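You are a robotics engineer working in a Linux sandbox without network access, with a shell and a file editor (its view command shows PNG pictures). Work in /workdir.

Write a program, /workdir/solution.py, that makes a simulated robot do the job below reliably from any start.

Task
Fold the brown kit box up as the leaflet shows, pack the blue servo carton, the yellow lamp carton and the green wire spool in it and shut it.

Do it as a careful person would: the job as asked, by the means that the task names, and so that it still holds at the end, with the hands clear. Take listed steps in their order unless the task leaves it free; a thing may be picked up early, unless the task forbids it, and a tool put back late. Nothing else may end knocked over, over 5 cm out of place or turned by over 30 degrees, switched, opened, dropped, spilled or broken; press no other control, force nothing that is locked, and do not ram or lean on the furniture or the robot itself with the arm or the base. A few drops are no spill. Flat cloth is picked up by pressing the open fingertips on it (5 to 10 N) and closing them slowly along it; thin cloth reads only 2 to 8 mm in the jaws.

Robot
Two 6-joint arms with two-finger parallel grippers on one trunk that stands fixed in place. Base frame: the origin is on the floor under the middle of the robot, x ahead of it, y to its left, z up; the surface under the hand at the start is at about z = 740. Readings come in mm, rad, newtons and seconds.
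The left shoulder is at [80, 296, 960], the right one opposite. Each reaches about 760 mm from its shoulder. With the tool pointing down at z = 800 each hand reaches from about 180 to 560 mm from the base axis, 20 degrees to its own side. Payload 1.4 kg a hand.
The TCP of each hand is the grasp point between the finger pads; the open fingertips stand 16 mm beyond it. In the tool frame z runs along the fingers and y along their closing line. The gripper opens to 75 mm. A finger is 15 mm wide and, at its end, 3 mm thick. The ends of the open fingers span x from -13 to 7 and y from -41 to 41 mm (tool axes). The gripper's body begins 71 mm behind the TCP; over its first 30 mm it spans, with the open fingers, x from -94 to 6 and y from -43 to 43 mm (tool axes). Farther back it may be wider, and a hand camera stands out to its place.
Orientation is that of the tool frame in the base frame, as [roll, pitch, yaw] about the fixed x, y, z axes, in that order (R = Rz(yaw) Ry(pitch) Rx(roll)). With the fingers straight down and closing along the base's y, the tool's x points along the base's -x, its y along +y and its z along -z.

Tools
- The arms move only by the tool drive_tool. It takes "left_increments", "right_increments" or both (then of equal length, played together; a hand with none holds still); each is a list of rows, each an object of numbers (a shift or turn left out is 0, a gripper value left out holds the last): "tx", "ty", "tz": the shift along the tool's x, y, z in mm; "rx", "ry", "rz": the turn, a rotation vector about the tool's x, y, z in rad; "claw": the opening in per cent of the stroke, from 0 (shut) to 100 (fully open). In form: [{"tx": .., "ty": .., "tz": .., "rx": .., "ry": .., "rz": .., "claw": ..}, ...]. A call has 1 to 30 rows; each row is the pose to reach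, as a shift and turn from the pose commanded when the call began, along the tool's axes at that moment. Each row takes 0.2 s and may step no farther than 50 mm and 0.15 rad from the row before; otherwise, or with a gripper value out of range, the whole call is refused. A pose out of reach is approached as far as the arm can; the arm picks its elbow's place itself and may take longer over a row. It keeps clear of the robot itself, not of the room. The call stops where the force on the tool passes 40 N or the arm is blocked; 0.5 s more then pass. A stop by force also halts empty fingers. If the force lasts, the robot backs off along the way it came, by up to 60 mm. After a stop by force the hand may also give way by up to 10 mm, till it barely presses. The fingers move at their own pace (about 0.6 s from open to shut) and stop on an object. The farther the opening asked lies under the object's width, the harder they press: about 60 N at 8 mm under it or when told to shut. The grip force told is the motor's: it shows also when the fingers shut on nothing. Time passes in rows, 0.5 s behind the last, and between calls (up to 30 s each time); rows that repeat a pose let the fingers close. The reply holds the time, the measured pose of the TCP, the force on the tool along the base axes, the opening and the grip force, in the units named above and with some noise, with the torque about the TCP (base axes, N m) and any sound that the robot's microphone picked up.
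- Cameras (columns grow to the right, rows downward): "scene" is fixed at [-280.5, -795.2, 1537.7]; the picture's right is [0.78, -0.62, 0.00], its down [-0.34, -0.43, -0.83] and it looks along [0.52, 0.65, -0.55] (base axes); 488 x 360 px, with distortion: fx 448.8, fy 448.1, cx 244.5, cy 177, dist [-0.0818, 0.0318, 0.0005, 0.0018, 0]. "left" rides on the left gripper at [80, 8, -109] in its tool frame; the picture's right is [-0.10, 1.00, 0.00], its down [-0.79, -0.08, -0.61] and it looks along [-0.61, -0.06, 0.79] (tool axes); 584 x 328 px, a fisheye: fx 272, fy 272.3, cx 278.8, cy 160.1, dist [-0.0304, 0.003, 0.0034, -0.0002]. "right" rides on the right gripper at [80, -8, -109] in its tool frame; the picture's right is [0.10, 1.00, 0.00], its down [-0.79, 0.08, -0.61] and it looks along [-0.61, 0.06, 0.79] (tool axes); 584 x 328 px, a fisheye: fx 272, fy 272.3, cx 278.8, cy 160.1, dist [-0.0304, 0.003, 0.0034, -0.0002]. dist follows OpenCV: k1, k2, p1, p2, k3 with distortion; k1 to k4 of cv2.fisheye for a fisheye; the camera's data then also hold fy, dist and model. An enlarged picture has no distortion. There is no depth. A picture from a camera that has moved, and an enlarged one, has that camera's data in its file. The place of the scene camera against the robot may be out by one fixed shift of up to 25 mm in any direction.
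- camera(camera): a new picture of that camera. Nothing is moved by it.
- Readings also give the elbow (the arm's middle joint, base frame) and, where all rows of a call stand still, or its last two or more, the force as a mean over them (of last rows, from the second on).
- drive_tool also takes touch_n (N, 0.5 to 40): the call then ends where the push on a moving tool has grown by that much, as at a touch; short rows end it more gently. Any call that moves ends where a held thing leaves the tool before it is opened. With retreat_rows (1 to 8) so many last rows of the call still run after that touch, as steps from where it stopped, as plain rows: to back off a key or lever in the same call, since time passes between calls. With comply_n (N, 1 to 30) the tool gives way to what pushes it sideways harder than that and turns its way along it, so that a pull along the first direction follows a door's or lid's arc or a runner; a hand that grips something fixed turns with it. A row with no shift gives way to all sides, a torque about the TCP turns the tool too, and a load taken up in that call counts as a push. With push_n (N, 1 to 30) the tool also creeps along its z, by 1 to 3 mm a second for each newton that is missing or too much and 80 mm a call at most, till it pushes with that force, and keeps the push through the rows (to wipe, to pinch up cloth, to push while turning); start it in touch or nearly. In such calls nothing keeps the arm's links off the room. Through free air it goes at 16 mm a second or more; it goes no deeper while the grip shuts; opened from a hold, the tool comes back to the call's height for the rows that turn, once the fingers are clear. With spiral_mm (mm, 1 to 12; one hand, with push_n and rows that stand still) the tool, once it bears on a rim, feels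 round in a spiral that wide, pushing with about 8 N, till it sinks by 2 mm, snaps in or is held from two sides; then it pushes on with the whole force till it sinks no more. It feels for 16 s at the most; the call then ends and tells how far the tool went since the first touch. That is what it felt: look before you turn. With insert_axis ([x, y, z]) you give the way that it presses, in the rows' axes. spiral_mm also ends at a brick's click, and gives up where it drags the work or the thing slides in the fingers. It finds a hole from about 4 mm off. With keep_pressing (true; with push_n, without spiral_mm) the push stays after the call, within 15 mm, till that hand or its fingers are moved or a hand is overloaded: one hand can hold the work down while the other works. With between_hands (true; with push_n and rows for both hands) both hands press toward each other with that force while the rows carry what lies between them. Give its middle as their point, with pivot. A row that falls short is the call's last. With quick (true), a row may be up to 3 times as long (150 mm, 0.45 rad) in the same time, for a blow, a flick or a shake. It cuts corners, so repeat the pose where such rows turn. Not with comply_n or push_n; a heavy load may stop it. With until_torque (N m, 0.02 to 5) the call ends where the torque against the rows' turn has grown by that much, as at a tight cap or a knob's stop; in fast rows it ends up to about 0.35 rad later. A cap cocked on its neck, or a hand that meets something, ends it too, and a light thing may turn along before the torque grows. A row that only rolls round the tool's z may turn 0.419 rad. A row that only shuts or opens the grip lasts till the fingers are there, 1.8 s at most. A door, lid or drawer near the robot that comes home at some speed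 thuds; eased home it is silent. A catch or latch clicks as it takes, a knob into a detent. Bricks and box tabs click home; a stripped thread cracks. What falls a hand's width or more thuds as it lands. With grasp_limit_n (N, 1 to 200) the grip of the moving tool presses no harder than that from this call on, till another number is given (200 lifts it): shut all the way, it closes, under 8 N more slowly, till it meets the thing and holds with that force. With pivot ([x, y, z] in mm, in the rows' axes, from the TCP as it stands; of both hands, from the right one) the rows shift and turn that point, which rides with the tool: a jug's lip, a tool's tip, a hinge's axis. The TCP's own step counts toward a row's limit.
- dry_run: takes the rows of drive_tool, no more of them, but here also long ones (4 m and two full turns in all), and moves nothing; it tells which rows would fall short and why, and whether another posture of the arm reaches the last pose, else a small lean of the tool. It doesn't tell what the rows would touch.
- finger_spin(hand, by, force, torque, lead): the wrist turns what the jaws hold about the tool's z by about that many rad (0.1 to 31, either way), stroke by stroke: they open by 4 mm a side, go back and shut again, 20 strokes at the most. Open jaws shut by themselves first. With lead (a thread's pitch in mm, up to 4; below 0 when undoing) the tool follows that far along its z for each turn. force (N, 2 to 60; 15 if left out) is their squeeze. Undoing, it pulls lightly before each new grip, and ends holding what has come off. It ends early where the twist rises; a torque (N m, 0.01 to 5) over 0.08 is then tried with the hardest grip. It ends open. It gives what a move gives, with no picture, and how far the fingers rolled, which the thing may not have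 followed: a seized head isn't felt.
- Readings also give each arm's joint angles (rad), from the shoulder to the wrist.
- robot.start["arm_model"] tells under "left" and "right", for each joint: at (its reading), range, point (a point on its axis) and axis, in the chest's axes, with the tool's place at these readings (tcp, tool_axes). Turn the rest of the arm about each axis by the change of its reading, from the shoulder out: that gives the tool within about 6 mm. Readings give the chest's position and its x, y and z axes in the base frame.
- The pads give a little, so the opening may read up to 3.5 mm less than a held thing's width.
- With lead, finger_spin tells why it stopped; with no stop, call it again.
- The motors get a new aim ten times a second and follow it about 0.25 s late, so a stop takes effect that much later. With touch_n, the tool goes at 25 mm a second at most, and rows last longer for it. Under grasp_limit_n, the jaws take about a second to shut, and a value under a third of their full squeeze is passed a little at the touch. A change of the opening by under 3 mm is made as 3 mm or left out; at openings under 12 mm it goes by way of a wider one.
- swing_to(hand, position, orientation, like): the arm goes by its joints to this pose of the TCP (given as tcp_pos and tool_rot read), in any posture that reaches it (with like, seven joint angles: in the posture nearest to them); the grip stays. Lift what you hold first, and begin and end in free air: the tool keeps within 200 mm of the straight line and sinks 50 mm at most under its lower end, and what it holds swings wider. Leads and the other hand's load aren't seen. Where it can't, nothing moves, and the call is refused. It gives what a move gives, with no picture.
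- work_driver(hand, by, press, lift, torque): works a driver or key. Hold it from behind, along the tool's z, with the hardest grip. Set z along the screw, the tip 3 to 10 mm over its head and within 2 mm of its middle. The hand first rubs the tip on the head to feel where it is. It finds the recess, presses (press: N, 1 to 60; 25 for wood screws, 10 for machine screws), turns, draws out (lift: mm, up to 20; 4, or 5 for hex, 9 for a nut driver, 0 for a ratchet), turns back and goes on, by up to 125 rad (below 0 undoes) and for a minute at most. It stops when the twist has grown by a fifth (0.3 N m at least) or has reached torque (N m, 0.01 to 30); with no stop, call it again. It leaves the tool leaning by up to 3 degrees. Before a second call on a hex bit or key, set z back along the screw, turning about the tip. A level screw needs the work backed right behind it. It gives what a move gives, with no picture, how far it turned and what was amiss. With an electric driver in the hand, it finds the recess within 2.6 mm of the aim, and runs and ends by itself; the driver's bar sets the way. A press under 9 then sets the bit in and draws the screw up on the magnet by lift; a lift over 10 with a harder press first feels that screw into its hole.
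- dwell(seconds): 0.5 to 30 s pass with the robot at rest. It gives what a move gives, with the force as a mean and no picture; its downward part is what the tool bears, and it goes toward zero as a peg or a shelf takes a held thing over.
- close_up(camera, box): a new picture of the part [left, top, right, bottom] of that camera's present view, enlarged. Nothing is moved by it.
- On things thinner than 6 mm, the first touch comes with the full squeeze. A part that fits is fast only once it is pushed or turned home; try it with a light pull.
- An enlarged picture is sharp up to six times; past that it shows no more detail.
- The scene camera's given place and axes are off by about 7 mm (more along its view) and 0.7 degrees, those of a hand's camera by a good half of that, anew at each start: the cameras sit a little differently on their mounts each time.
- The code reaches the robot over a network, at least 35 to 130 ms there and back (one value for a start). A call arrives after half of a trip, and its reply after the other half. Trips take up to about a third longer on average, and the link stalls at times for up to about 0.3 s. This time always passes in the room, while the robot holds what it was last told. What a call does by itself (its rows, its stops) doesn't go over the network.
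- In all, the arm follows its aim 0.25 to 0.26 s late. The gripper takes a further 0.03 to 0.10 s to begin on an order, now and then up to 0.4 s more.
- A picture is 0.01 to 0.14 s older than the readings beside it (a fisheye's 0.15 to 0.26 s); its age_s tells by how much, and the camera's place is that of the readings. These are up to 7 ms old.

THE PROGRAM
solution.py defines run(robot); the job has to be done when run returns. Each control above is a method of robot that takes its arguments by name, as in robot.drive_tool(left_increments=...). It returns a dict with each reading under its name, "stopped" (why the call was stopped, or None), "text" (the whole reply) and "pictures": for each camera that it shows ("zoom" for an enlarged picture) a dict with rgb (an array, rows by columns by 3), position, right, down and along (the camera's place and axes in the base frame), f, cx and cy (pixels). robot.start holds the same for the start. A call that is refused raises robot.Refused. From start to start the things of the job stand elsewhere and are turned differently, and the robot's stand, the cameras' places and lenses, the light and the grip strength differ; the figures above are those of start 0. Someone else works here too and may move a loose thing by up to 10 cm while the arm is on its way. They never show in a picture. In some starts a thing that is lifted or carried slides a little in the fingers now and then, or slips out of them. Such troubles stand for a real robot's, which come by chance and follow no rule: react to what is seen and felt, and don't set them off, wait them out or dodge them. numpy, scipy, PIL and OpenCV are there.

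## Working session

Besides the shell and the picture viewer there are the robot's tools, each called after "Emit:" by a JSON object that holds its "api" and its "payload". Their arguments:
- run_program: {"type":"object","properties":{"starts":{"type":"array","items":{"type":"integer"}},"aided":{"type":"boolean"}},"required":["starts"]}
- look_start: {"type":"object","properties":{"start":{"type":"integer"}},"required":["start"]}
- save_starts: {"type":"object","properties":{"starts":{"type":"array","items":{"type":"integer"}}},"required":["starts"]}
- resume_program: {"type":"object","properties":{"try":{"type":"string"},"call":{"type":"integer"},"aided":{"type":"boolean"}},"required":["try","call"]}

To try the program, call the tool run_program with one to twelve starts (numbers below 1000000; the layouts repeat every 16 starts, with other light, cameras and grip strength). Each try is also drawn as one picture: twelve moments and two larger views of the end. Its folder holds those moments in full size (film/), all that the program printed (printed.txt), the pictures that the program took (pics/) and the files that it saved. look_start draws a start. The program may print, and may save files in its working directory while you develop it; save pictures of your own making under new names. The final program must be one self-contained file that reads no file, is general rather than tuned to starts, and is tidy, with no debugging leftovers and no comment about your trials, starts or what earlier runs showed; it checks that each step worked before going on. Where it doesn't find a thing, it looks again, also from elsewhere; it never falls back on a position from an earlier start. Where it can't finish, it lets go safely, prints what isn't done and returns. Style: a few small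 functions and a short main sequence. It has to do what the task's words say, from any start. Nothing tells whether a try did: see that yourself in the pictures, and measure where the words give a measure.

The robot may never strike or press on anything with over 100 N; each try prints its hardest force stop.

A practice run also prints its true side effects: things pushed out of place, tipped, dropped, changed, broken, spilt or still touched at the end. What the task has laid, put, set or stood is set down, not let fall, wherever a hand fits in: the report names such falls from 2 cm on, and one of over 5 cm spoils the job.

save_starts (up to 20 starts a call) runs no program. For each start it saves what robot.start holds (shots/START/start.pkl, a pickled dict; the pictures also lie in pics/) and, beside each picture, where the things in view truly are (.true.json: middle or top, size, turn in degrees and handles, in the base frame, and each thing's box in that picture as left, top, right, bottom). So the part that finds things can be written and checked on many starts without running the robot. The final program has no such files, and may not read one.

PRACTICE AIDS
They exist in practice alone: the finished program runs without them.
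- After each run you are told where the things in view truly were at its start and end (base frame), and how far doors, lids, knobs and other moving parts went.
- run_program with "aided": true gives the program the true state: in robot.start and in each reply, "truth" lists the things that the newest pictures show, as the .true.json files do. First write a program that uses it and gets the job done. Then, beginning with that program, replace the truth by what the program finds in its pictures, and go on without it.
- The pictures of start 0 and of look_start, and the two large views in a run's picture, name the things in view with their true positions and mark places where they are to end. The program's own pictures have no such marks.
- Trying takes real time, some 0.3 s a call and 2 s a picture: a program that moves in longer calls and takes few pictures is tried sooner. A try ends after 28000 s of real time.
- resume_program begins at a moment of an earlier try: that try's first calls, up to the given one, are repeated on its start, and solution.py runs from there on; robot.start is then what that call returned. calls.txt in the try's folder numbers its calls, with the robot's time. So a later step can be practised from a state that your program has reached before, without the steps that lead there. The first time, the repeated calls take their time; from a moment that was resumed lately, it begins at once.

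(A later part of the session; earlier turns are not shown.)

```bash
cd /workdir/dev; cat p5_see.py p5_survey.py
```

```text
# ---------------------------------------------------------------- views

def table_grey(rgb):
    """The colour cast of a camera, from the bright and dull parts of its picture."""
    pixels = rgb.reshape(-1, 3) + 1.0
    light = pixels.mean(1)
    grey = np.median(pixels[(light > np.median(light)) & (pixels[:, 0] < 1.35 * pixels[:, 2]) & (pixels.max(1) < 248)], 0)
    return grey / grey.mean()


def parts_with(mask, seeds):
    """The connected parts of a mask that hold a seed."""
    _, labels = cv2.connectedComponents(mask.astype(np.uint8))
    return np.isin(labels, labels[seeds & mask])


SHELF_BALLS = np.c_[(*grid((120, 70, 10), np.arange(-405, 406, 27), 845, 50),)]


class Sight:
    """A camera at a pose, and the part of its picture that the shelf and the balls of the arms leave clear."""

    def __init__(self, picture, camera, arms):
        self.picture, self.camera = picture, camera
        self.clear = np.pad(np.ones(np.subtract(picture["rgb"].shape[:2], 8), np.uint8), 4)
        balls = np.vstack([arms, SHELF_BALLS])
        centres = apply(inv(camera), balls[:, :3])
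        far = norm(centres, axis=1)
        circles = np.c_[project(picture, centres), 1.1 * picture["f"] * np.arcsin(np.minimum(balls[:, 3] / far, 1))]
        for x, y, radius in circles[(far > balls[:, 3] + 25) & (centres[:, 2] > 0.15 * far)].round().astype(int).tolist():
            cv2.circle(self.clear, (x, y), radius, 0, -1)

    def pixels(self, points):
        return project(self.picture, apply(inv(self.camera), points))

    def read(self, image, points):
        """The image's values at points in the room; zero where these do not show."""
        local = apply(inv(self.camera), points)
        x, y = np.moveaxis(np.clip(project(self.picture, local) + 0.5, 0, np.subtract(image.shape[::-1], 1)).astype(int), -1, 0)
        return image[y, x] * self.clear[y, x] * (local[..., 2] > 0.5 * norm(local, axis=-1))

    def shows(self, points):
        return self.read(self.clear, points) > 0


class View(Sight):
    """A picture, sorted by colours."""

    def __init__(self, picture, camera, arms, grey):
        super().__init__(picture, camera, arms)
        red, green, blue = cv2.split(cv2.GaussianBlur((picture["rgb"] / grey).astype(np.float32), (0, 0), 0.7) + 3)
        self.light, self.warmth = (red + green + blue) / 3, red - blue
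        warm, lush, lit = np.log(red / blue), np.log(green / red), self.light > 22
        yellowish = lit & (warm > 0.13) & (abs(red - green - 0.2 * self.warmth) < 0.15 * self.warmth + 1)
        self.colours = {"brown": lit & (warm > 0.17) & (lush < -0.24 * warm) & (lush > -0.55 * warm),
                        "yellow": parts_with(yellowish, (warm > 0.9) & (lush > -0.2 * warm)),
                        "blue": lit & (warm < -0.17) & (blue > 1.05 * green),
                        "green": lit & (lush > 0.24) & (green > 1.08 * blue),
                        "white": (self.light > 0.5 * np.percentile(self.light, 88)) & (abs(warm) < 0.17) & (lush < 0.045)}
        self.card = cv2.GaussianBlur(self.colours["brown"] - 1.0 * self.colours["white"], (0, 0), 1.5)


def search(rig, score, around, spread, count):
    """The pose on the table that scores best, by trials spread about a pose and then ever closer round the best ones."""
    x = rig.random.uniform(-1, 1, (count, 3)) * spread
    for share in 1.5 / count ** (1 / 3) * 0.55 ** np.arange(7):
        best = x[np.argsort(-score(around @ level(*x.T)))[:30]]
        x = np.vstack([best, *(best + rig.random.normal(0, share, (15, *best.shape)) * spread)])
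    return around @ level(*best[0])


def locate(rig, views, points, weights, around, spread):
    """Where a thing stands whose points of weight 1 are brown and those of weight -1 white; None if it does not show."""
    def score(poses):
        return sum(view.read(view.card, apply(poses, points)) for view in views) @ weights

    pose = search(rig, score, around, spread, int(np.clip(np.prod(spread) / 2000, 1000, 1.2e6 / len(points))))
    seen = sum(view.shows(apply(pose, points)) for view in views) @ abs(weights)
    return pose if seen > 0.2 * abs(weights).sum() and score(pose) > 0.45 * seen else None


# ---------------------------------------------------------------- seeing the box

def edge_samples():
    """Points along all the panels' outlines: the panel's number, the point and the outline's direction in its frame."""
    rows = [(k, a + t * (b - a), unit(b - a)) for k, outline in enumerate(OUTLINES.values())
            for a, b in zip(outline, np.roll(outline, -1, 0)) for t in np.arange(3, norm(b - a) - 1, 6) / norm(b - a)]
    return map(np.array, zip(*rows))


def hangs_on(panel, crease):
    return panel is not None and (panel == crease or hangs_on(PANELS[panel][0], crease))


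EDGE_PANEL, EDGE_POINT, EDGE_WAY = edge_samples()
HANGS_ON = np.array([[hangs_on(panel, crease) for crease in CREASES] for panel in PANELS])
STENCILS = np.array([cv2.fillPoly(np.zeros((220, 280), np.uint8), [(outline[:, :2] + 110).round().astype(int)], 1)
                     for outline in OUTLINES.values()])
POSE_DOUBT, CAMERA_DOUBT, UNSEEN = (3.0, 3.0, 1.0), (1.0, 1.0, 1.0, 0.3, 0.3, 0.3), 15.0


def surface(box, step):
    """Points spread over all the box's panels, in its own frame."""
    points = []
    for name, stencil in zip(PANELS, STENCILS):
        y, x = step * np.array(np.nonzero(stencil[5::step, 5::step])) - 105
        points.append(apply(inv(box.pose) @ box.frame(name), np.c_[x, y, 0 * x]))
    return np.vstack(points)


def locate_box(rig, views, box, spread):
    points = surface(box, 21)
    return locate(rig, views, points, np.ones(len(points)), box.pose, spread)


def first_hit(frames, eye, points):
    """The panel that each ray from the eye through the points meets first, or -1, and how far behind its point."""
    local = inv(frames)
    origin, rays = apply(local, eye)[:, None], unit(points - eye) @ np.swapaxes(local[:, :3, :3], 1, 2)
    far = -origin[..., 2] / (rays[..., 2] + 1e-9)
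    x, y = np.moveaxis(np.clip(origin[..., :2] + far[..., None] * rays[..., :2] + 110.5, 0, (279, 219)).astype(int), -1, 0)
    far = np.where((far > 0) & (STENCILS[np.arange(len(frames))[:, None], y, x] > 0), far, np.inf)
    return np.where(far.min(0) < np.inf, far.argmin(0), -1), far.min(0) - norm(points - eye, axis=-1)


def visible_edges(sight, box):
    """The box's edges that show: their panels, points, directions across them, a pixel's size there, whether card
    lies behind, and how far they shift with the box's pose, its creases and the camera's pose."""
    frames, eye = np.array([*box.frames.values()]), sight.camera[:3, 3]
    own = frames[EDGE_PANEL]
    points, along = ((own[:, :3, :3] @ v[..., None])[..., 0] for v in (EDGE_POINT, EDGE_WAY))
    normal, ray = own[:, :3, 2], points + own[:, :3, 3] - eye
    outward = np.cross(along, normal)
    points = eye + ray - CARD / 2 * normal * np.sign(dot(normal, ray) * dot(outward, ray))[:, None]
    across, size = unit(np.cross(along, ray)), norm(ray, axis=1) / sight.picture["f"]
    across *= np.sign(dot(across, outward))[:, None]
    inner, _ = first_hit(frames, eye, points - across * (2.5 * size + CARD / 2 * abs(dot(across, normal)))[:, None])
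    outer, behind = first_hit(frames, eye, points + across * (2.5 * size + 1)[:, None])
    contrast = (outer < 0) | (abs(dot(normal, frames[outer, :3, 2])) < 0.85) & (behind > -10)
    seen = (inner == EDGE_PANEL) & contrast & sight.shows(points) & (abs(dot(along, unit(ray))) < 0.93)
    points, across = points[seen], across[seen]

    def turning(pivots, axes):
        return np.radians(np.einsum("npk,pk->np", np.cross(points[:, None] - pivots, across[:, None]), axes))

    shift = np.c_[across @ box.pose[:3, :2], turning(box.pose[None, :3, 3], Z[None]),
                  turning(frames[1:, :3, 3], -frames[1:, :3, 1]) * HANGS_ON[EDGE_PANEL[seen]],
                  -across @ sight.camera[:3, :3], -turning(eye[None], sight.camera[:3, :3].T)]
    return EDGE_PANEL[seen], points, across, size[seen], outer[seen] >= 0, shift


def edge_noise(size, on_card):
    return 0.4 + size * (0.4 + 0.5 * on_card)


def edge_offsets(view, points, across, size, on_card, spread):
    """How far across from each point the picture shows an edge, or nan; the spread tells how far off it may be."""
    steps = np.arange(-30, 30.1, 0.5) * size[:, None]
    pixels = view.pixels(points[:, None] + steps[..., None] * across[:, None])
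    light, warmth = sample(view.light, pixels), sample(view.warmth, pixels)
    fall = np.where(on_card[:, None], abs(light[:, :-4] - light[:, 4:]), warmth[:, :-4] - warmth[:, 4:])
    a, b, c, steps = fall[:, :-2], fall[:, 1:-1], fall[:, 2:], steps[:, 3:-3]
    strength = b / (np.minimum(light[:, :-6], light[:, 6:]) + 10)
    merit = (b >= a) * (b > c) * (strength > 0.06) * np.sqrt(strength.clip(0, 0.3)) * np.exp(-0.5 * (steps / spread[:, None]) ** 2)
    best = np.arange(len(points)), merit.argmax(1)
    offsets = steps[best] + size / 4 * ((a - c) / np.minimum(a - 2 * b + c, -1e-6))[best]
    return np.where(merit[best] > 0.01, offsets, np.nan)


class Fit(NamedTuple):
    """A box fitted to a picture, with the camera's pose, the covariance that is left, and each panel's edge points that match and miss."""
    box: Box
    camera: np.ndarray
    covariance: np.ndarray
    matches: np.ndarray
    misses: np.ndarray

    @property
    def merit(self):
        return sum(self.matches - 0.6 * self.misses)

    def beats(self, count, ratio):
        return sum(self.matches) > max(count, ratio * sum(self.misses))


def fit_box(view, box, doubt, start=0):
    """Fit the box's pose, its creases and the camera's pose to the edges in a view. The doubt tells how far off
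    each of them may be, in mm and degrees, and the start where to begin."""
    view, camera, x = copy(view), view.camera, start + 0 * doubt
    for share in (0.7, 0.45, 0.25, 0.12, 0.06, 0.03, 0):
        view.camera, fitted = camera @ exp6(np.r_[x[-6:-3], np.radians(x[-3:])]), box.changed(x[:-6])
        panels, points, across, size, on_card, shift = visible_edges(view, fitted)
        noise, vague = edge_noise(size, on_card), share * norm(shift * doubt, axis=1)
        offsets = edge_offsets(view, points, across, size, on_card, np.hypot(vague, 2 * noise))
        wanted, step = np.nan_to_num(offsets), 0 * x
        for scale in (1, 0.5, 0.3, 0.3):
            weights = np.isfinite(offsets) / (np.hypot(noise, scale * vague) ** 2 + (wanted - shift @ step) ** 2) / 3
            information = shift.T @ (weights[:, None] * shift) + np.diag(doubt ** -2.0)
            step = np.linalg.solve(information, shift.T @ (weights * wanted) - x / doubt ** 2)
        x = x + step
    matched = abs(offsets - shift @ step) < 1.2 * noise
    return Fit(box.changed(x[:-6]), camera @ exp6(np.r_[x[-6:-3], np.radians(x[-3:])]), inv(information),
               *(np.bincount(panels[some], minlength=len(PANELS)) for some in (matched, ~matched)))


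def doubts(rig, pose=POSE_DOUBT):
    return np.r_[pose, [max(rig.doubt[name], 1.0) for name in CREASES], CAMERA_DOUBT]


def best_fit(view, box, doubt):
    """Fit the box, with fresh starts on either side for each crease that may be far off."""
    best = fit_box(view, box, doubt)
    for k in np.flatnonzero(doubt[3:-6] > 7):
        for off in (-1.8, -0.9, 0.9, 1.8):
            start = np.r_[0, 0, 0, [best.box.angles[name] - box.angles[name] for name in CREASES], [0] * 6]
            start[3 + k] = off * doubt[3 + k]
            best = max(best, fit_box(view, box, doubt, start), key=lambda fit: fit.merit - 3 * (fit is not best))
    return best


def observe(hand):
    """Look from where the hand is and correct what is known of the box; True if the view showed it well."""
    rig, view = hand.rig, hand.view()
    fit = best_fit(view, rig.box, doubts(rig))
    pose = None if fit.beats(40, 2) else locate_box(rig, [view], rig.box, (120, 120, 40))
    if pose is not None:
        moved = best_fit(view, rig.box.at(pose), doubts(rig, (8, 8, 3)))
        fit = moved if moved.beats(40, 1.5) and moved.merit > fit.merit + 25 else fit
    log_view(hand, view, fit)
    if not fit.beats(40, 1.2):
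        return False
    amiss = (fit.misses > 1.5 * fit.matches + 4)[1:]
    rig.box, rig.doubt = fit.box, dict(zip(CREASES, np.where(amiss, UNSEEN, np.sqrt(np.diag(fit.covariance)[3:-6]))))
    return True


def confirm(hand):
    """Look once more before touching the box, which someone may have moved."""
    planned = hand.rig.box.pose
    observe(hand)
    off = log6(inv(planned) @ hand.rig.box.pose)
    if norm(off[:2]) > 15 or abs(off[5]) > 0.09:
        raise Trouble("the box is not where it was")


def information(sight, box):
    """How much a view would tell of the box's pose, its creases and the camera's pose."""
    *_, size, on_card, shift = visible_edges(sight, box)
    shift = shift / (edge_noise(size, on_card) * (2 + on_card))[:, None]
    return shift.T @ shift


def viewpoints(hand, targets, near, far, margin):
    """Free poses from which the hand's camera looks at one of the targets, and their joint angles."""
    random, count = hand.rig.random, 1200
    targets = random.choice(targets, count)
    turns = rot(random.normal(size=(count, 3)), random.uniform(0, 35, count)) @ hand.pointing(targets, *random.uniform((-15, -120), (55, 120), (count, 2)).T)[:, :3, :3]
    poses = frame(targets, turns) @ frame(-apply(hand.mount, np.outer(random.uniform(near, far, count), (0, -0.28, 0.96))))
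    q, room = hand.chain.solve(poses)
    poses = poses[(room > 0.15) & (q[:, 2] < 2.4)]
    poses = poses[np.minimum(hand.clearance(poses, hand.width, hand.rig.box), gap(hand.chain.balls(poses, hand.width), hand.other.balls()) - 25) > margin]
    return poses, hand.chain.solve(poses)[0]


def inspect(hand, *names):
    """Look at the box from the best places until its pose and the named creases are known well."""
    rig, chosen = hand.rig, [0, 1, 2, *(3 + CREASES.index(name) for name in names)]

    def doubt_left(pose):
        left = np.diag(inv(information(hand.sight(pose), rig.box) + np.diag(doubts(rig) ** -2.0)))
        return left[chosen].sum() ** 0.5

    for attempt in range(6):
        if attempt:
            hand = hand.other if attempt % 2 == 0 else hand
            hand.other.park()
            rig.doubt.update({name: UNSEEN + 4 * attempt for name in names if rig.doubt[name] > 7})
        targets = [apply(rig.box.frame(name), np.mean(BOUNDS[name], 0)) for name in ("base", *names)]
        poses, q = viewpoints(hand, targets, 190, 340, 25)
        way = abs(q - hand.chain.solve(hand.goal)[0]).max(-1)
        options = [(doubt_left(poses[n]) + 0.4 * way[n], n) for n in np.flatnonzero(way > 0.3 * (attempt > 0))[:50]]
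        if options:
            hand.travel(poses[min(options)[1]])
            if observe(hand) and all(rig.doubt[name] < 3.5 + 0.5 * attempt for name in names):
                return
    raise Trouble("the box cannot be made out")


def review(hand, angles):
    """Note the angles that a move should have left, and look how they are."""
    rig = hand.rig
    rig.box, rig.doubt = rig.box.folded(angles), {name: UNSEEN if name in angles else max(rig.doubt[name], 3) for name in CREASES}
    inspect(hand, *angles)


# ---------------------------------------------------------------- surveying the table

# Points on the leaflet's sheet, across and up from the middle of its foot: its brown drawings, and paper between them.
LEAFLET_LEAN = frame(rotation=rot(X, 62))
DRAWINGS = [(u, v, 0) for u in (-150, -50, 51, 152) for v in (222, 140)] + [(u, 52, 0) for u in (-150, -24, 128)]
PAPER = [(u, v, 0) for u in (-150, -100, -50, 0, 50, 100, 150) for v in (182, 97)] + [(u, 52, 0) for u in (-91, 45, 75, 185)] + [
    (u, v, 0) for u in (-201, 201) for v in (30, 170, 250)] + [(u, 270, 0) for u in (60, 110, 160)]
ITEMS = {"blue servo carton": (60, 42, 22), "yellow lamp carton": (70, 36, 20), "green wire spool": (46, 46, 22)}
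CELLS = np.stack([*np.mgrid[100:900:8, -720:720:8], np.full((100, 180), TABLE_Z)], -1)
MIDDLE = level(450, 0, 0, TABLE_Z)


def seek(rig, name, find, views):
    """What a function finds in the views; where it finds nothing, the hands look where it last was, then all over the table."""
    for attempt, hand in enumerate(rig.hands * 7):
        found = find(views)
        if found is not None:
            return found
        if name in rig.things and attempt < 4:
            poses, _ = viewpoints(hand, rig.things[name].pose[None, :3, 3], 230, 380, 30)
        else:
            poses, _ = viewpoints(hand, apply(MIDDLE, rig.random.uniform((-150, -350, 0), (200, 350, 0), (1, 3))), 330, 520, 40)
        poses = poses[(poses[:, 2, 3] > 1030) | ("leaflet" in rig.things)]
        if len(poses):
            hand.travel(poses[(poses @ hand.mount)[:20, 2, 2].argmin()], 75)
            views.append(hand.view())
    raise Trouble(f"the {name} is nowhere to be seen")


def find_leaflet(rig, views, around, spread):
    points, weights = apply(LEAFLET_LEAN, DRAWINGS + PAPER), np.r_[[1.0] * len(DRAWINGS), [-len(DRAWINGS) / len(PAPER)] * len(PAPER)]
    pose = seek(rig, "leaflet", lambda views: locate(rig, views, points, weights, around, spread), views)
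    rig.things["leaflet"] = Block(pose @ LEAFLET_LEAN, (-213, 0, -100), (213, 300, 3))
    return pose


def coloured_rims(name):
    """Points round the lower and upper rim of an item's coloured part, in a frame under its middle."""
    length, width, height = ITEMS[name]
    rim = 0.83 * rot(Z, np.arange(0, 360, 15)) @ X if "spool" in name else np.c_[(*grid((-1, 1), (-1, 1)), [0] * 4)]
    return np.vstack([rim * (length / 2, width / 2, 0) + z * Z for z in (1, height)])


def whole_patch(view, colour, point):
    """The pixels of a colour round a point; None if they are few, or cut off by an arm or the picture's rim."""
    _, labels = cv2.connectedComponents(cv2.dilate(view.colours[colour].astype(np.uint8), np.ones((5, 5), np.uint8)))
    near = view.read(labels, point + np.c_[(*grid(*[np.arange(-36, 37, 3)] * 2), np.zeros(625))])
    patch = np.isin(labels, np.flatnonzero(np.bincount(near, near > 0) > 20))
    if (patch & view.colours[colour]).sum() < 60 or not view.clear[patch].all():
        return None
    return np.argwhere(patch & view.colours[colour])[:, ::-1]


def find_item(rig, name, views):
    """An item's pose, from how far its patch of colour reaches in all directions; None where the views do not show it."""
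    colour, rims, cells = name.split()[0], coloured_rims(name), CELLS + 12 * Z
    votes = sum(view.read(view.colours[colour], cells) for view in views) / (sum(view.shows(cells) for view in views) + 0.2 * len(views))
    ways, votes = (rot(Z, np.arange(0, 360, 15)) @ X)[:, :2].T, cv2.blur(votes, (7, 7))
    for _ in range(3):
        spot = cells.reshape(-1, 3)[votes.argmax()]
        votes[norm(cells - spot, axis=-1) < 90] = 0
        patches = [(norm(view.camera[:3, 3] - spot) / view.picture["f"], view, (patch @ ways).max(0))
                   for view in views for patch in [whole_patch(view, colour, spot)] if patch is not None]

        def misfit(poses):
            return np.mean([size * abs((view.pixels(apply(poses, rims)) @ ways).max(-2) - reach).mean(-1)
                            for size, view, reach in sorted(patches, key=lambda patch: patch[0])[:2]], 0)

        if patches:
            pose = search(rig, lambda poses: -misfit(poses), level(*spot[:2], 0, TABLE_Z + CARD / 2), (30, 30, 90), 1000)
            print('item', name, len(patches), where(pose), misfit(pose).round(1))
            if misfit(pose) < 4.5:
                return pose
    return None


def note_item(rig, name, pose):
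    length, width, height = ITEMS[name]
    rig.things[name] = Block(pose, (-length / 2, -width / 2, 0), (length / 2, width / 2, height))


def table_edge(rig, views):
    """A frame on the table's near edge, with x across the table, from where the views show the dark floor."""
    cells = CELLS[::2, 30:-30:2].reshape(-1, 3)
    votes = np.sign(sum(view.read(2.0 * np.any(list(view.colours.values()), 0) - 1, cells) for view in views))
    return search(rig, lambda poses: (apply(inv(poses), cells)[..., 0] > 0) @ votes, level(250, 0, 0, TABLE_Z), (350, 0, 80), 600)


def far_apart(hand, count):
    """Poses with a good view of the blank, in postures that differ as much as they can."""
    box = hand.rig.box
    poses, q = viewpoints(hand, apply(box.pose, surface(box, 40)), 220, 340, 55)
    told = np.array([np.linalg.slogdet(information(hand.sight(pose), box)[-6:, -6:] + np.eye(6) / 100)[1] for pose in poses[:200]])
    good = np.argsort(-told)[:max(count, len(told) // 3)]
    chosen = list(good[:1])
    while len(chosen) < min(count, len(good)):
        chosen.append(good[norm(q[good, None] - q[chosen], axis=-1).min(1).argmax()])
    return poses[sorted(chosen, key=lambda n: q[n, 5])]


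def shoot_blank(hand):
    """Views of the blank from several postures, each with the arm's reading; the camera's mount is fitted on the way."""
    shots, share = [], 0
    hand.other.park()
    for pose in far_apart(hand, 7):
        hand.travel(pose, 75)
        shots.append((hand, hand.reading(), hand.view()))
        log_view(hand, shots[-1][2], None)
        if share < 0.74:
            fingers = hand.rig.robot.close_up(camera=hand.side, box=[170, 90, 380, 300])["pictures"]["zoom"]
            hand.mount, share = max((hand.mount, share), fit_mount(fingers, hand.mount, hand.opening()), key=lambda fit: fit[1])
    return shots


def fit_blank(view, pose, loose):
    """Fit the flat blank near a pose, and the camera, to a view; None if that fails."""
    fit = None if pose is None else fit_box(view, Box(pose), np.r_[loose[:3], [0.01] * len(CREASES), loose[3:]])
    return fit if fit and fit.beats(70, 2) else None


def adjust(rig, sightings):
    """Fit the arms' errors and the blank's pose to the cameras' poses as seen from the blank; gives each view's misfit."""
    def residual(x):
        for hand, own in zip(rig.hands, x[4:].reshape(2, 9)):
            hand.chain.correct(np.radians(own[:6]), own[6:], x[3])
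        blank, errors = rig.box.pose @ level(*x[:3]), []
        for hand, reading, fit in sightings:
            off = log6(inv(fit.camera) @ fit.box.pose @ inv(blank) @ hand.pose(reading) @ hand.mount)
            doubt = np.linalg.cholesky(fit.covariance[-6:, -6:] + np.diag(np.square(CAMERA_DOUBT)))
            errors.append(np.linalg.solve(doubt, np.r_[off[:3], np.degrees(off[3:])]))
        return np.ravel(errors)

    spread = np.r_[60, 60, 20, 1, [0.3, 0.3, 0.3, 3, 3, 3, 3, 3, 3] * 2]
    x = 0 * spread
    for scale in (15, 5, 2.5):
        x = robust_fit(residual, x, spread, scale, 3, 1)[0]
    misfits = norm(residual(x * spread).reshape(-1, 6), axis=1)
    rig.box = rig.box.at(rig.box.pose @ level(*(x * spread)[:3]))
    print('adjust', len(sightings), where(rig.box.pose), (x * spread)[3:], misfits)
    return misfits


def learn_offsets(rig, shots):
    """Calibrate both arms from their shots; True if enough of these then agree."""
    for slack in (1, 0.4):
        sightings = []
        for hand, reading, view in shots:
            view.camera = hand.pose(reading) @ hand.mount
            pose = locate_box(rig, [view], rig.box, (120, 120, 30)) if slack == 1 else rig.box.pose
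            fit = fit_blank(view, pose, np.r_[0.01, 0.01, 0.01, slack * np.array([25, 25, 25, 5, 5, 5])])
            sightings += [(hand, reading, fit)] * bool(fit)
        misfits = adjust(rig, sightings) if sightings else []
    agreeing = [hand for (hand, *_), misfit in zip(sightings, misfits) if misfit < 6]
    return all(agreeing.count(hand) >= 5 for hand in rig.hands)


def calibrate(rig):
    """Learn the readings' errors from views of the flat blank; gives these views."""
    for _ in range(3):
        shots = [shot for hand in rig.hands for shot in shoot_blank(hand)]
        agreed = learn_offsets(rig, shots)
        for hand in rig.hands:
            hand.goal = hand.pose()
        if agreed:
            return [view for *_, view in shots]
    raise Trouble("the hands cannot be calibrated")


def survey(rig):
    """Find the blank and the leaflet, calibrate the arms, and find the table's edge and the items."""
    picture = rig.robot.start["pictures"]["scene"]
    scene = View(picture, camera_pose(picture), np.vstack([hand.balls() for hand in rig.hands]), table_grey(picture["rgb"]))
    views = [scene, *(hand.view() for hand in rig.hands)]
    rig.box = Box(seek(rig, "box", lambda views: locate_box(rig, views, Box(MIDDLE), (300, 400, 180)), views))
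    fit = fit_blank(scene, locate_box(rig, [scene], rig.box, (120, 120, 30)), (20, 20, 2, 12, 12, 12, 0.7, 0.7, 0.7))
    if fit:
        rig.box, scene.camera = fit.box, fit.camera
    leaflet = find_leaflet(rig, [scene], MIDDLE @ level(100, 0, 0), (450, 650, 180))
    print('first', leaflet[:2, 3], yaw_of(leaflet).round(), rig.box.pose[:2, 3], yaw_of(rig.box.pose).round())
    views = calibrate(rig)
    leaflet = find_leaflet(rig, views, leaflet, (130, 130, 20))
    print('leaflet', leaflet[:2, 3], yaw_of(leaflet).round())
    for name in ITEMS:
        note_item(rig, name, seek(rig, name, lambda views: find_item(rig, name, views), views))
    rig.edge = table_edge(rig, views)
```

```bash
cd /workdir/dev; cat p6_fold.py
```

```text
# ---------------------------------------------------------------- sharing out the work and placing the box for it

DOWN = rot(Y, 180)
TIP = np.array([-1.0, 0.0, TIP_Z])
HOLD = -17.0 * Z
SIDES = ("right side", "left side")
STATIONS = {"right side": (410, -60, 155), "left side": (380, -60, 150), "left back ear": (380, -60, 155), "right front ear": (410, -60, 155),
            "right back ear": (410, -40, 192), "left front ear": (375, -40, 197), "inner wall": (400, -40, 180), "back wall": (400, -10, 180),
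            "right lid wing": (425, 30, 52), "left lid wing": (425, -30, 128), "lid flap": (420, -30, 108), "lid": (410, -20, 175)}


class Plan(NamedTuple):
    """Which hand does a piece of work, by which of its paths, and by which path the other hand holds the box."""
    merit: float = -np.inf
    hand: Hand = None
    path: int = 0
    hold: int = 0


def leanings(tilts):
    """Turns of the tool in which the fingers lean from straight down in all directions."""
    tilt, heading, roll = grid(tilts, np.arange(0, 360, 30), np.arange(0, 360, 30))
    keep = (tilt > 0) | (heading == 0)
    return (rot(rot(Z, heading) @ X, tilt) @ rot(Z, roll) @ DOWN)[keep]


def holding(rig, low=(-60, -55), high=(60, 55)):
    """The work of a hand that holds the base down somewhere in this part of it."""
    spots = np.c_[rig.random.uniform(low, high, (2000, 2)), np.full(2000, CARD)]
    holds = frame(spots, rig.random.choice(leanings((0, 12, 24, 36)), len(spots))) @ frame(-TIP)

    def stages_for(box):
        return [Stage(box, box.pose @ frame(70 * Z) @ holds), Stage(box, box.pose @ frame(2 * Z) @ holds, 0, HOLD)]

    return Work(stages_for, ["base", "table"], 2 + 2 * holds[:, 2, 2] + rig.random.uniform(0, 0.2, len(spots)))


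def pair_up(hand, stages, paths, ease, cost, hold, best):
    """The best plan so far, or a better one in which a hand takes one of these paths while the other holds the box."""
    holds = hold.stages_for(stages[0].box)
    holds[1] = holds[1]._replace(box=stages[-2].box)
    helps, steady = hand.other.shortlist(holds, hold.touched, hold.cost)
    theirs = np.concatenate([hand.other.chain.balls(stage.pose[helps], stage.width) for stage in holds[1::3]], 1)
    for n, own in list(zip(paths, ease))[::1 + len(paths) // 40]:
        if not len(helps) or own - cost[n] < best.merit + 0.05:
            break
        balls = np.array([hand.chain.balls(stage.pose[n], stage.width) for stage in stages])
        joint = np.minimum(np.minimum(steady, own), (gap(balls[:, None], theirs).min(0) - 20) / 25)
        merit = np.where(joint > 0, joint - hold.cost[helps] - cost[n], -np.inf)
        best = Plan(merit.max(), hand, n, helps[merit.argmax()]) if merit.max() > best.merit else best
    return best


def share_out(rig, stages, work, hold=None, least=-np.inf):
    """The best plan for a piece of work, with more than the least merit; it is 1 where all is easy. With none, it names no hand."""
    best = Plan(least)
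    for hand in rig.hands:
        paths, ease = hand.shortlist(stages, work.touched, work.cost, best.merit)
        if len(paths):
            best = pair_up(hand, stages, paths, ease, work.cost, hold, best) if hold else Plan(ease[0] - work.cost[paths[0]], hand, paths[0])
    return best


def place_of(box):
    return np.r_[box.pose[:2, 3], yaw_of(box.pose) % 360]


def room_at(rig, places):
    """How far the box would be from other things and from tipping off the table at these places (x, y, yaw), and how far it would hang over."""
    box, poses = rig.box.at(np.eye(4)), level(*np.moveaxis(places, -1, 0), TABLE_Z)
    frames = np.array([*box.frames.values()])[EDGE_PANEL[::4]]
    rim = (frames[:, :3, :3] @ EDGE_POINT[::4, :, None])[..., 0] + frames[:, :3, 3]
    points = apply(poses, rim)
    free = distances([block for name, block in rig.things.items() if name != "table" and not packed(rig, name)], points).min((-1, -2))
    return np.minimum(free, rig.inland(apply(poses, (-40 * Y, 60 * Y))).min(-1) - 25), (-rig.inland(points[..., rim[:, 2] < 8, :])).max(-1).clip(0)


def way_to(rig, place):
    """Places by which the box can slide to a place without meeting anything; None if there are none."""
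    start = place_of(rig.box)
    least = min(12, room_at(rig, start)[0] - 1)
    for detour in np.linspace(0, 1, 60):
        middle = start + (place - start) * rig.random.uniform(0, 1, 3) + detour * rig.random.normal(0, (60, 60, 10))
        stops = np.array([start, middle, place] if detour else [start, place])
        if room_at(rig, np.linspace(stops[:-1], stops[1:], 12))[0].min() > least:
            return stops[1:]
    return None


def better_way(rig, work, hold, station, merit):
    """The way to a place near the station where a piece of work has more than this merit; None if there is none."""
    offsets = rig.random.normal(0, (45, 70, 20), (600, 3)) * np.linspace(0, 2, 600)[:, None]
    free, overhang = room_at(rig, station + offsets)
    cost = norm(offsets / (250, 350, 130), axis=1) + overhang / 800 + (50 - free).clip(0) / 120
    stages, best = work.stages_for(rig.box), None
    for judged, n in enumerate([n for n in np.argsort(cost) if free[n] > 14][:200]):
        pose = level(*(station + offsets[n]), TABLE_Z)
        moved = [stage._replace(box=stage.box.at(pose), pose=pose @ inv(rig.box.pose) @ stage.pose) for stage in stages]
        plan = share_out(rig, moved, work, hold, max(merit, -1.5))
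        way = way_to(rig, station + offsets[n]) if plan.hand else None
        if way is not None:
            best, merit = way, plan.merit + 0.1
        if best is not None and merit > 0.5 - judged / 80:
            break
    return best


def arrange(rig, work, hold, station):
    """Plan a piece of work. Where the box stands badly for it, it is slid to a better place first, and items in the way are put aside."""
    loose = sorted((name for name in ITEMS if not packed(rig, name)), key=lambda name: norm(rig.things[name].pose[:2, 3] - station[:2]))
    movable, slid = max(rig.box.angles[name] for name in SIDES) > 22, 0
    while True:
        plan = share_out(rig, work.stages_for(rig.box), work, hold)
        poor = plan.merit < (-0.3 if not slid else -9)
        way = better_way(rig, work, hold, np.array(station), plan.merit + 0.3) if poor and movable and slid < 3 else None
        print('  plan', where(rig.box.pose), round(plan.merit, 2), plan.hand and plan.hand.side, 'way', way if way is None else way.round().tolist())
        if way is not None:
            slid += 1
            for place in way:
                slide(rig, place)
        elif plan.hand:
            return plan
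        elif loose:
            put_aside(rig, loose.pop(0), station)
        else:
            raise Trouble("the work is out of reach")


def take_place(rig, work, plan):
    """The hand goes to its first stage and looks; gives its path as the box then stands."""
    first = work.path(rig.box, plan.path)[0]
    plan.hand.travel(first.pose, first.width)
    confirm(plan.hand)
    return work.path(rig.box, plan.path)


def take_places(rig, work, hold, station):
    """One hand holds the box down and the other goes to its first stage; gives that hand, its path and the rest of the holder's."""
    plan = arrange(rig, work, hold, station)
    hand, helper = plan.hand, plan.hand.other
    if gap(hand.balls(), helper.balls(np.array([stage.pose for stage in hold.path(rig.box, plan.hold)[:2]]))).min() < 40:
        hand.park()
    above, on, *rest = take_place(rig, hold, Plan(0, helper, plan.hold))
    helper.drive(helper.plan(above.pose) + helper.plan(frame(12 * Z) @ on.pose) + helper.plan(frame(-2 * Z) @ on.pose, step=8)
                 + helper.plan(helper.goal, force=HOLD, point=TIP))
    print('  hold', helper.side, apply(inv(rig.box.pose) @ helper.pose(), (6, 0, TIP_Z)), (inv(rig.box.pose) @ helper.pose())[:3, 2].round(2).tolist())
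    first, *stages = take_place(rig, work, plan)
    hand.move(first.pose)
    print('  work', hand.side, (inv(rig.box.pose) @ stages[0].pose)[:3, [0, 2, 3]].T.round(2).tolist())
    return hand, stages, rest


def leave(hand, *poses):
    """Take the working hand away by these poses, then the holding one."""
    helper = hand.other
    hand.drive([row for pose in poses for row in hand.plan(pose)], others=helper.plan(helper.goal, force=HOLD, point=TIP))
    helper.move(helper.goal, frame(70 * Z) @ helper.goal)


# ---------------------------------------------------------------- moves of one hand

def set_of(peak):
    """The angle that a crease springs back to."""
    return 0.6 * np.maximum(peak - 13, 0)


def low_corner(turns):
    """The tool's x of the fingertips' lower corner."""
    return -1 - 7 * np.sign(turns[..., 2, 0].round(3))


def pry(rig, name):
    """One finger holds the card down, the other takes a flap's edge, and the hand tilts."""
    print('PRY', name)
    tabs = name == "inner wall"
    edge = apply(inv(Box(rig.box.pose).frame(name)) @ rig.box.frame(name), (BOUNDS[name][1][0] - 3 * tabs, 0, -CARD / 2))
    back, press, flat = min(70.5 - edge[0], 32), -19 * Z, edge[2] < 1.5
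    wide, narrow = 75, edge[0] + back
    along, lean, side, tilt = grid(np.linspace(-1, 1, 7) * (20 if tabs else 58), np.arange(-36, 37, 6), (1, -1), (42, 35, 28, 21))
    turns = rot(X, lean) @ rot(Z, 90 * side) @ DOWN

    def tips(width):
        return np.c_[low_corner(turns), side * (width / 2 + 1.5), 0 * side + TIP_Z]

    def poses(box, width, slope, height=0):
        inner = frame((-back, 0, CARD / 2 + height) + np.multiply.outer(along, Y), rot(-Y, slope) @ turns)
        return Box(box.pose).frame(name) @ inner @ frame(-tips(width))

    def stages_for(box):
        return [Stage(box, poses(box, wide, -2, max(edge[2], 0) + 45), wide), Stage(box, poses(box, wide, -2), wide, press),
                Stage(box.folded({name: 60}), poses(box, narrow, tilt), wide)]

    lying = ["table", name, *(panel for panel in PANELS if rig.box.frame(panel)[2, 2] > 0.7)]
    work = Work(stages_for, lying, abs(lean) / 70 + abs(along) / 400 + (42 - tilt) / 50)
    _, hand, n, _ = plan = arrange(rig, work, None, STATIONS[name if name in SIDES else "inner wall"])
    hand.other.park()
    above, on, _ = take_place(rig, work, plan)
    box, grip, tip = rig.box, 12 if flat else 8, tips(narrow)[n]
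    between = tip * (1, 0.5 if flat else 0.8, 1)
    print('  along', along[n], 'lean', lean[n], 'side', side[n], 'tilt', tilt[n])
    rows = hand.plan(above.pose) + hand.plan(frame(8 * Z) @ on.pose) + hand.plan(on.pose, step=8)
    rows += hand.plan(on.pose, force=press, point=between) + hand.plan(poses(box, narrow, -2)[n], narrow, press, between)
    if hand.drive(rows + hand.plan(hand.goal, 0, press, between)[-1:] * 2, grip):
        trace(hand, 'squeezed')
        hand.move(poses(box, narrow - 4, tilt)[n], force=press, point=tip, step=35, grip=grip)
        trace(hand, 'tilted')
    rows = hand.plan(hand.goal @ frame((tips(narrow - 4) - tips(wide))[n]), wide, press / 4, tip)
    hand.drive(rows + hand.plan(poses(box, wide, tilt / 2, 25)[n]) + hand.plan(poses(box, wide, -2, 75)[n], step=30))
    crease = "wall top" if tabs else name
    review(hand, {crease: box.angles[crease] + 9})


def carrying(rig, name, angles, shifts):
    """The work of pinching a side and leading it through these angles, and the box through these shifts (x, y, yaw)."""
    (low, high), random = BOUNDS[name], rig.random
    tips = random.uniform((6, low[1] + 10, 0), (high[0] - 19, high[1] - 10, 0), (1500, 3))
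    lean, side = random.uniform(-60, 60, len(tips)), random.choice((90, 270), len(tips))
    grips = frame(tips, rot(Z, lean) @ rot(Y, -90) @ rot(Z, side)) @ frame(-TIP)

    def stages_for(box):
        states = [box.at(level(*(place_of(box) + shift), TABLE_Z)).folded({name: angle}) for angle, shift in zip(angles, shifts)]
        first, last, away = states[0].frame(name), states[-1].frame(name), frame(65 * X)
        opened = first @ frame(apply(inv(first) @ box.frame(name), (high[0] - 12) * X) * Z / 2)
        return [Stage(box, opened @ away @ grips, 50), Stage(box, opened @ grips, 50),
                *(Stage(state, state.frame(name) @ grips, CARD) for state in states),
                Stage(states[-1], last @ grips, 30), Stage(states[-1], last @ away @ grips, 30)]

    return Work(stages_for, [name], abs(lean) / 150 + (tips[:, 0] - 6) / 150 + abs(angles[0] - rig.box.angles[name]) / 100)


def carry(rig, name, work, plan):
    hand = plan.hand
    hand.other.park()
    above, around, *held, opened, away = take_place(rig, work, plan)
    hand.move(above.pose, around.pose)
    hand.drive(hand.plan(held[0].pose, 20) + hand.plan(held[0].pose, 0)[-1:] * 3)
    trace(hand, f'pinched {name} {apply(inv(held[0].box.frame(name)) @ held[0].pose, TIP)}')
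    done = hand.move(*(stage.pose for stage in held), force=-3 * Z)
    trace(hand, 'carried')
    if not done:
        raise Trouble("the box cannot be carried by its side")
    hand.drive(linger(hand.plan(opened.pose, 30), 2) + hand.plan(away.pose))
    rig.box = away.box
    review(hand, {name: away.box.angles[name]})


def slide(rig, place):
    """Take the box by a raised side and slide it to a place, in as many goes as that needs."""
    for _ in range(6):
        way = place - place_of(rig.box)
        if norm(way / (1, 1, 0.5)) < 14:
            return
        for share in np.array([1, 0.5, 0.3]) / np.ceil(abs(way[2]) / 70 + 0.01):
            works = [(name, carrying(rig, name, [angle] * 4 + [max(rest, set_of(angle))], np.outer((0, 1, 2, 3, 3), share * way / 3)))
                     for name, rest in rig.box.angles.items() if name in SIDES and rest > 22 for angle in {max(rest, 62), max(rest, min(rest + 30, 85))}]
            plan, name, work = max(((share_out(rig, work.stages_for(rig.box), work), name, work) for name, work in works), key=lambda option: option[0].merit)
            if plan.merit > 0:
                break
        if not plan.hand:
            raise Trouble("the box cannot be slid")
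        print('SLIDE', (share * way).round(), name, plan.hand.side, round(plan.merit, 2))
        carry(rig, name, work, plan)
        if share > 0.9:
            return


def turn_up(rig, name):
    """Pinch a side that has been pried up and turn it past upright."""
    print('TURN', name)
    work = carrying(rig, name, (max(rig.box.angles[name], 62), 90, 115, set_of(115)), np.zeros((4, 3)))
    carry(rig, name, work, arrange(rig, work, None, STATIONS[name]))


# ---------------------------------------------------------------- moves of two hands

FRONT = ("front wall", "wall top", "inner wall")


def from_above(stages):
    """The stages, led by two in which the hand comes down to the first."""
    box, poses, width, _ = stages[0]
    return [Stage(box, frame(height * Z) @ poses, width) for height in (55, 10)] + stages


def bend(hand, stages, most, hold=HOLD, share=0.7):
    """Follow the stages against the card's spring, adding force up to the most where the hand falls short.

    The other hand presses down and holds against the push."""
    helper, extra = hand.other, np.zeros(3)
    anchor = apply(helper.pose(), TIP)
    for _, pose, width, force in stages:
        for _ in range(2):
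            rows = hand.plan(frame((apply(helper.pose(), TIP) - anchor) * (1, 1, 0)) @ pose, width, force + extra, TIP, step=15)
            against = helper.plan(helper.goal, force=hold - (force + extra) * (share, share, 0), point=TIP)
            if not hand.drive(rows, others=against) and "held thing" not in (hand.rig.reply["stopped"] or ""):
                return
            lag = apply(hand.goal, TIP) - apply(hand.pose(), TIP)
            trace(hand, f'{force @ rig_axes(hand)} {extra @ rig_axes(hand)} lag{lag @ rig_axes(hand)} {(apply(helper.pose(), TIP) - anchor) @ rig_axes(hand)}')
            extra = extra + 0.5 * hand.shortfall(TIP)
            extra *= min(1, most / (norm(extra) + 1e-9))
            if norm(lag) < 6 or norm(extra) > 0.99 * most:
                break


def finger_points(opening):
    """Points on the fingers' outer edges, in the tool frame."""
    z = np.arange(TIP_Z, -45, -1.5)
    x, y = np.interp(z, *FINGER_SLOPE) + 1.8 * (z > 15), 0.95 + np.interp(z, *FINGER_THICKNESS)
    return np.vstack([np.c_[a + 0 * z, s * (b + opening / 2), z] for a, b in ((FINGER_EDGE_X, y), (x, y / 2 + 1.5)) for s in (1, -1)])


def touching(box, name, spot, turns):
    """Poses with these turns in which the shut fingers, their tip led toward a spot of a panel, first touch its outer face.

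    Also gives how near the fingers then come to the panel 20 mm or more above the spot."""
    panel, (low, high) = box.frame(name), BOUNDS[name]
    local = (*spot, 0) + (finger_points(0) - TIP) @ np.swapaxes(turns, -1, -2) @ panel[:3, :3]
    depth = np.where(((local[..., :2] > low[:2]) & (local[..., :2] < high[:2])).all(-1), local[..., 2], -50)
    back = depth.max(-1).clip(0)
    poses = frame(apply(panel, (*spot, 0) - np.multiply.outer(back + CARD / 2, Z)), turns) @ frame(-TIP)
    return poses, back - np.where((local - (*spot, 0)) @ panel[2, :3] > 20, depth, -50).max(-1)


def push(rig, name, peak):
    """Push a side or an ear round to a peak angle with the shut fingers, and hold it there."""
    print('PUSH', name, peak)
    ear, rest = "ear" in name, rig.box.angles[name]
    turns, upright = leanings((0, 10, 20, 30)), Box(np.eye(4), rig.box.angles)
    spot = (40, -9 * np.sign(upright.frame(name)[2, 1])) if ear else (38, 0)

    def stages_for(box):
        stages = []
        for angle in (rest - 20, *np.linspace(rest + 20, peak - 12, int((peak - rest) / 25)), peak):
            bent, strain = box.folded({name: angle}), np.clip(angle - max(rest, set_of(angle)), 0, None)
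            spring = bent.frame(name)[:3, 2] * (0.03 * strain if ear else 0.11 * strain + 0.7 * max(angle - 136, 0))
            stages.append(Stage(box.folded({name: max(angle, rest)}), touching(bent, name, spot, box.pose[:3, :3] @ turns)[0], 0, spring))
        return from_above(stages)

    cost = 2 * norm(turns[:, :, 2] - unit(upright.frame(name, 45)[:3, 2] * (1, 1, 0) - 1.8 * Z), axis=1)
    if ear:
        cost = cost / 2 + sum(4 - touching(upright.folded({name: angle}), name, spot, turns)[1].clip(0, 4) for angle in (0, 25)) / 3
    hand, stages, _ = take_places(rig, Work(stages_for, [name, PANELS[name][0]], cost - cost.min()), holding(rig), STATIONS[name])
    bend(hand, stages, 3)
    rig.reply = rig.robot.dwell(seconds=3 if ear else 6 if peak > 120 else 0.5)
    trace(hand, 'held')
    back = [pose for box, pose, *_ in stages[1:] if box.angles[name] > 50][::-1]
    leave(hand, *back, frame(60 * Z) @ back[-1])
    review(hand, {name: 86, **({PANELS[name][0]: 80} if ear else {})})


def twist(rig, name, peak):
    """Pinch an ear, a wing or the flap, turn it round its crease to a peak angle, and hold it there."""
    print('TWIST', name, peak)
    (low, high), parent, ear, random = BOUNDS[name], PANELS[name][0], "ear" in name, rig.random
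    tips, lean = random.uniform((12, low[1], 0), (high[0], high[1], 0), (9000, 3)), random.uniform(-125, 125, 9000)
    grips = frame(tips, rot(Z, lean) @ rot(Y, -90) @ rot(Z, random.choice((90, 270), 9000))) @ frame(-TIP)
    outline = OUTLINES[name][:, :2].astype(np.float32)
    inside = np.array([[cv2.pointPolygonTest(outline, p[:2], True) for p in apply(grip, (TIP, TIP - 14 * Z, TIP - 42 * Z))] for grip in grips])
    grips = grips[(inside[:, 0] > 10) & (inside[:, 1] > 5) & (inside[:, 2] < 0) & (grips[:, :3, 2] @ rig.box.frame(name)[2, :3] < (-0.6 if ear else 0.3))]
    fingers = apply(inv(rig.box.frame(parent)) @ rig.box.frame(name, peak) @ grips, finger_points(CARD))
    cramped = (CARD / 2 + 3 - np.where(fingers[..., 0] < BOUNDS[parent][1][0], fingers[..., 2], 50).min(1)).clip(0)
    last, planned = max(set_of(peak), rig.box.angles[name]), min(peak, 160 if ear else 138)

    def stages_for(box):
        rest, wide = box.angles[name], 30 if ear else 45
        steps = [(rest, 50, wide), (rest, 0, wide), *((a, 0, 0) for a in np.linspace(rest, planned, 5)), (last, 0, 25), (last, 55, 25)]
        return [Stage(box.folded({name: angle}), box.frame(name, angle) @ grips @ frame(-back * Z), width) for angle, back, width in steps]

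    hold = holding(rig, (-65, -160), (65, 250)) if ear else holding(rig, (-50, -55), (50, 10))
    hand, (around, pinched, *_, opened, away), _ = take_places(rig, Work(stages_for, [name, *([parent] if ear else BACK)], cramped / 4), hold, STATIONS[name])
    grip = inv(pinched.box.frame(name)) @ pinched.pose
    hand.drive(hand.plan(around.pose) + hand.plan(pinched.pose, 15) + hand.plan(pinched.pose, 0)[-1:] * 3)
    trace(hand, f'pinched {apply(grip, TIP)} {grip[:3, 2]} {apply(inv(truth(rig).frame(name)) @ hand.pose(), TIP)}')
    hand.move(*(rig.box.frame(name, angle) @ grip for angle in np.linspace(rig.box.angles[name], peak, 8)))
    rig.reply = rig.robot.dwell(seconds=6 if peak > 130 else 0.5)
    trace(hand, 'held')
    hand.move(*(rig.box.frame(name, angle) @ grip for angle in np.linspace(peak, last, 4)))
    hand.drive(linger(hand.plan(opened.pose, opened.width), 2))
    leave(hand, away.pose)
    review(hand, {**({"lid flap": 5} if "wing" in name else {}), parent: rig.box.angles[parent], name: last})


# Creases of the front wall, the wall top and the inner wall; where the leading fingertip is, from the front wall's crease
# toward the lid and upward; the fingers' tilt and opening; the push toward the lid and upward.
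RAISE = (((0, 26, 2), (-112, 7), 42, 0, (0, 0)), ((0, 26, 2), (-84, 8), 42, 0, (0, 0)),
         ((8, 40, 6), (-68, 26), 44, 0, (1.5, 0.7)), ((18, 45, 8), (-57, 47), 46, 0, (2, 1)),
         ((35, 47, 8), (-38, 63), 50, 25, (2, 1)), ((52, 48, 8), (-15, 70), 54, 50, (1.5, 0)),
         ((66, 52, 9), (3, 70), 55, 46, (1.5, -1.8)), ((75, 54, 9), (12, 70), 54, 44, (2, -2.5)),
         ((83, 54, 9), (19, 69), 52, 42, (3.5, -3)), ((90, 54, 9), (25, 67), 50, 41, (5, -4)), ((90, 54, 9), (26, 65), 48, 40, (4, -6)))
WRAP = (((90, 60, 10), (28, 62), 42, 40, (0, -6)), ((90, 74, 12), (35, 54), 28, 42, (-1, -8)),
        ((90, 86, 20), (38, 42), 15, 41, (-1, -9)), ((90, 90, 36), (35, 31), 7, 37, (-1, -9)),
        ((90, 90, 50), (31, 24), 3, 32, (0, -9)), ((90, 90, 64), (24, 18), 0, 25, (0, -9)),
        ((90, 90, 78), (16, 14), 0, 17, (0, -6)), ((90, 90, 90), (3, 12), 0, 0, (0, -3)))


def roll_front(rig):
    """Push the front wall up, roll its top over the ears and squeeze the inner wall down till its tabs click."""
    print('ROLL')
    along, lean, side = grid((-15, 0, 15), np.arange(-32, 33, 4), (1, -1))

    def stages_for(box):
        stages = []
        for angles, (y, z), tilt, width, force in RAISE + WRAP:
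            turns = rot(X, tilt) @ rot(Y, lean) @ rot(Z, 90 + 90 * side) @ DOWN
            tips = np.c_[low_corner(turns), -side * (width / 2 + 3 * (sum(angles) < 170)), 0 * side + TIP_Z]
            poses = box.pose @ frame((0, y - 81.5, z) + np.multiply.outer(along, X), turns) @ frame(-tips)
            stages.append(Stage(box.folded(dict(zip(FRONT, angles))), poses, width, box.pose[:3, :3] @ (0, *force)))
        return from_above(stages)

    work = Work(stages_for, ["table", *FRONT, "right front ear", "left front ear"], abs(lean) / 80 + abs(along) / 100)
    hand, stages, _ = take_places(rig, work, holding(rig), STATIONS["inner wall"])
    bend(hand, stages[:-1], 6)
    end, clicked = stages[-1].pose, False
    for grip, down in ((45, 6), (18, 18), (13, 18), (10, 14), (8, 10)):
        hand.drive(linger(hand.plan(end, 0, -down * Z, TIP), 6), grip)
        trace(hand, f'squeezed {grip}')
        clicked = "click" in rig.reply["text"]
        if clicked:
            break
    hand.drive(linger(hand.plan(end, 30), 2))
    if clicked:
        top = frame(rig.box.pose[:3, :3] @ (0, 2, 41)) @ end
        hand.drive(hand.plan(frame(20 * Z) @ top) + linger(hand.plan(hand.goal, 0), 2) + hand.plan(top, step=8) + linger(hand.plan(top, 0, -20 * Z, TIP), 4))
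        trace(hand, 'seated')
    leave(hand, frame(90 * Z) @ end)
    rig.box = rig.box.folded(dict(zip(FRONT, (90, 88, 90) if clicked else (48, 50, 45))))
    review(hand, {name: rig.box.angles[name] for name in FRONT[::2]})
```

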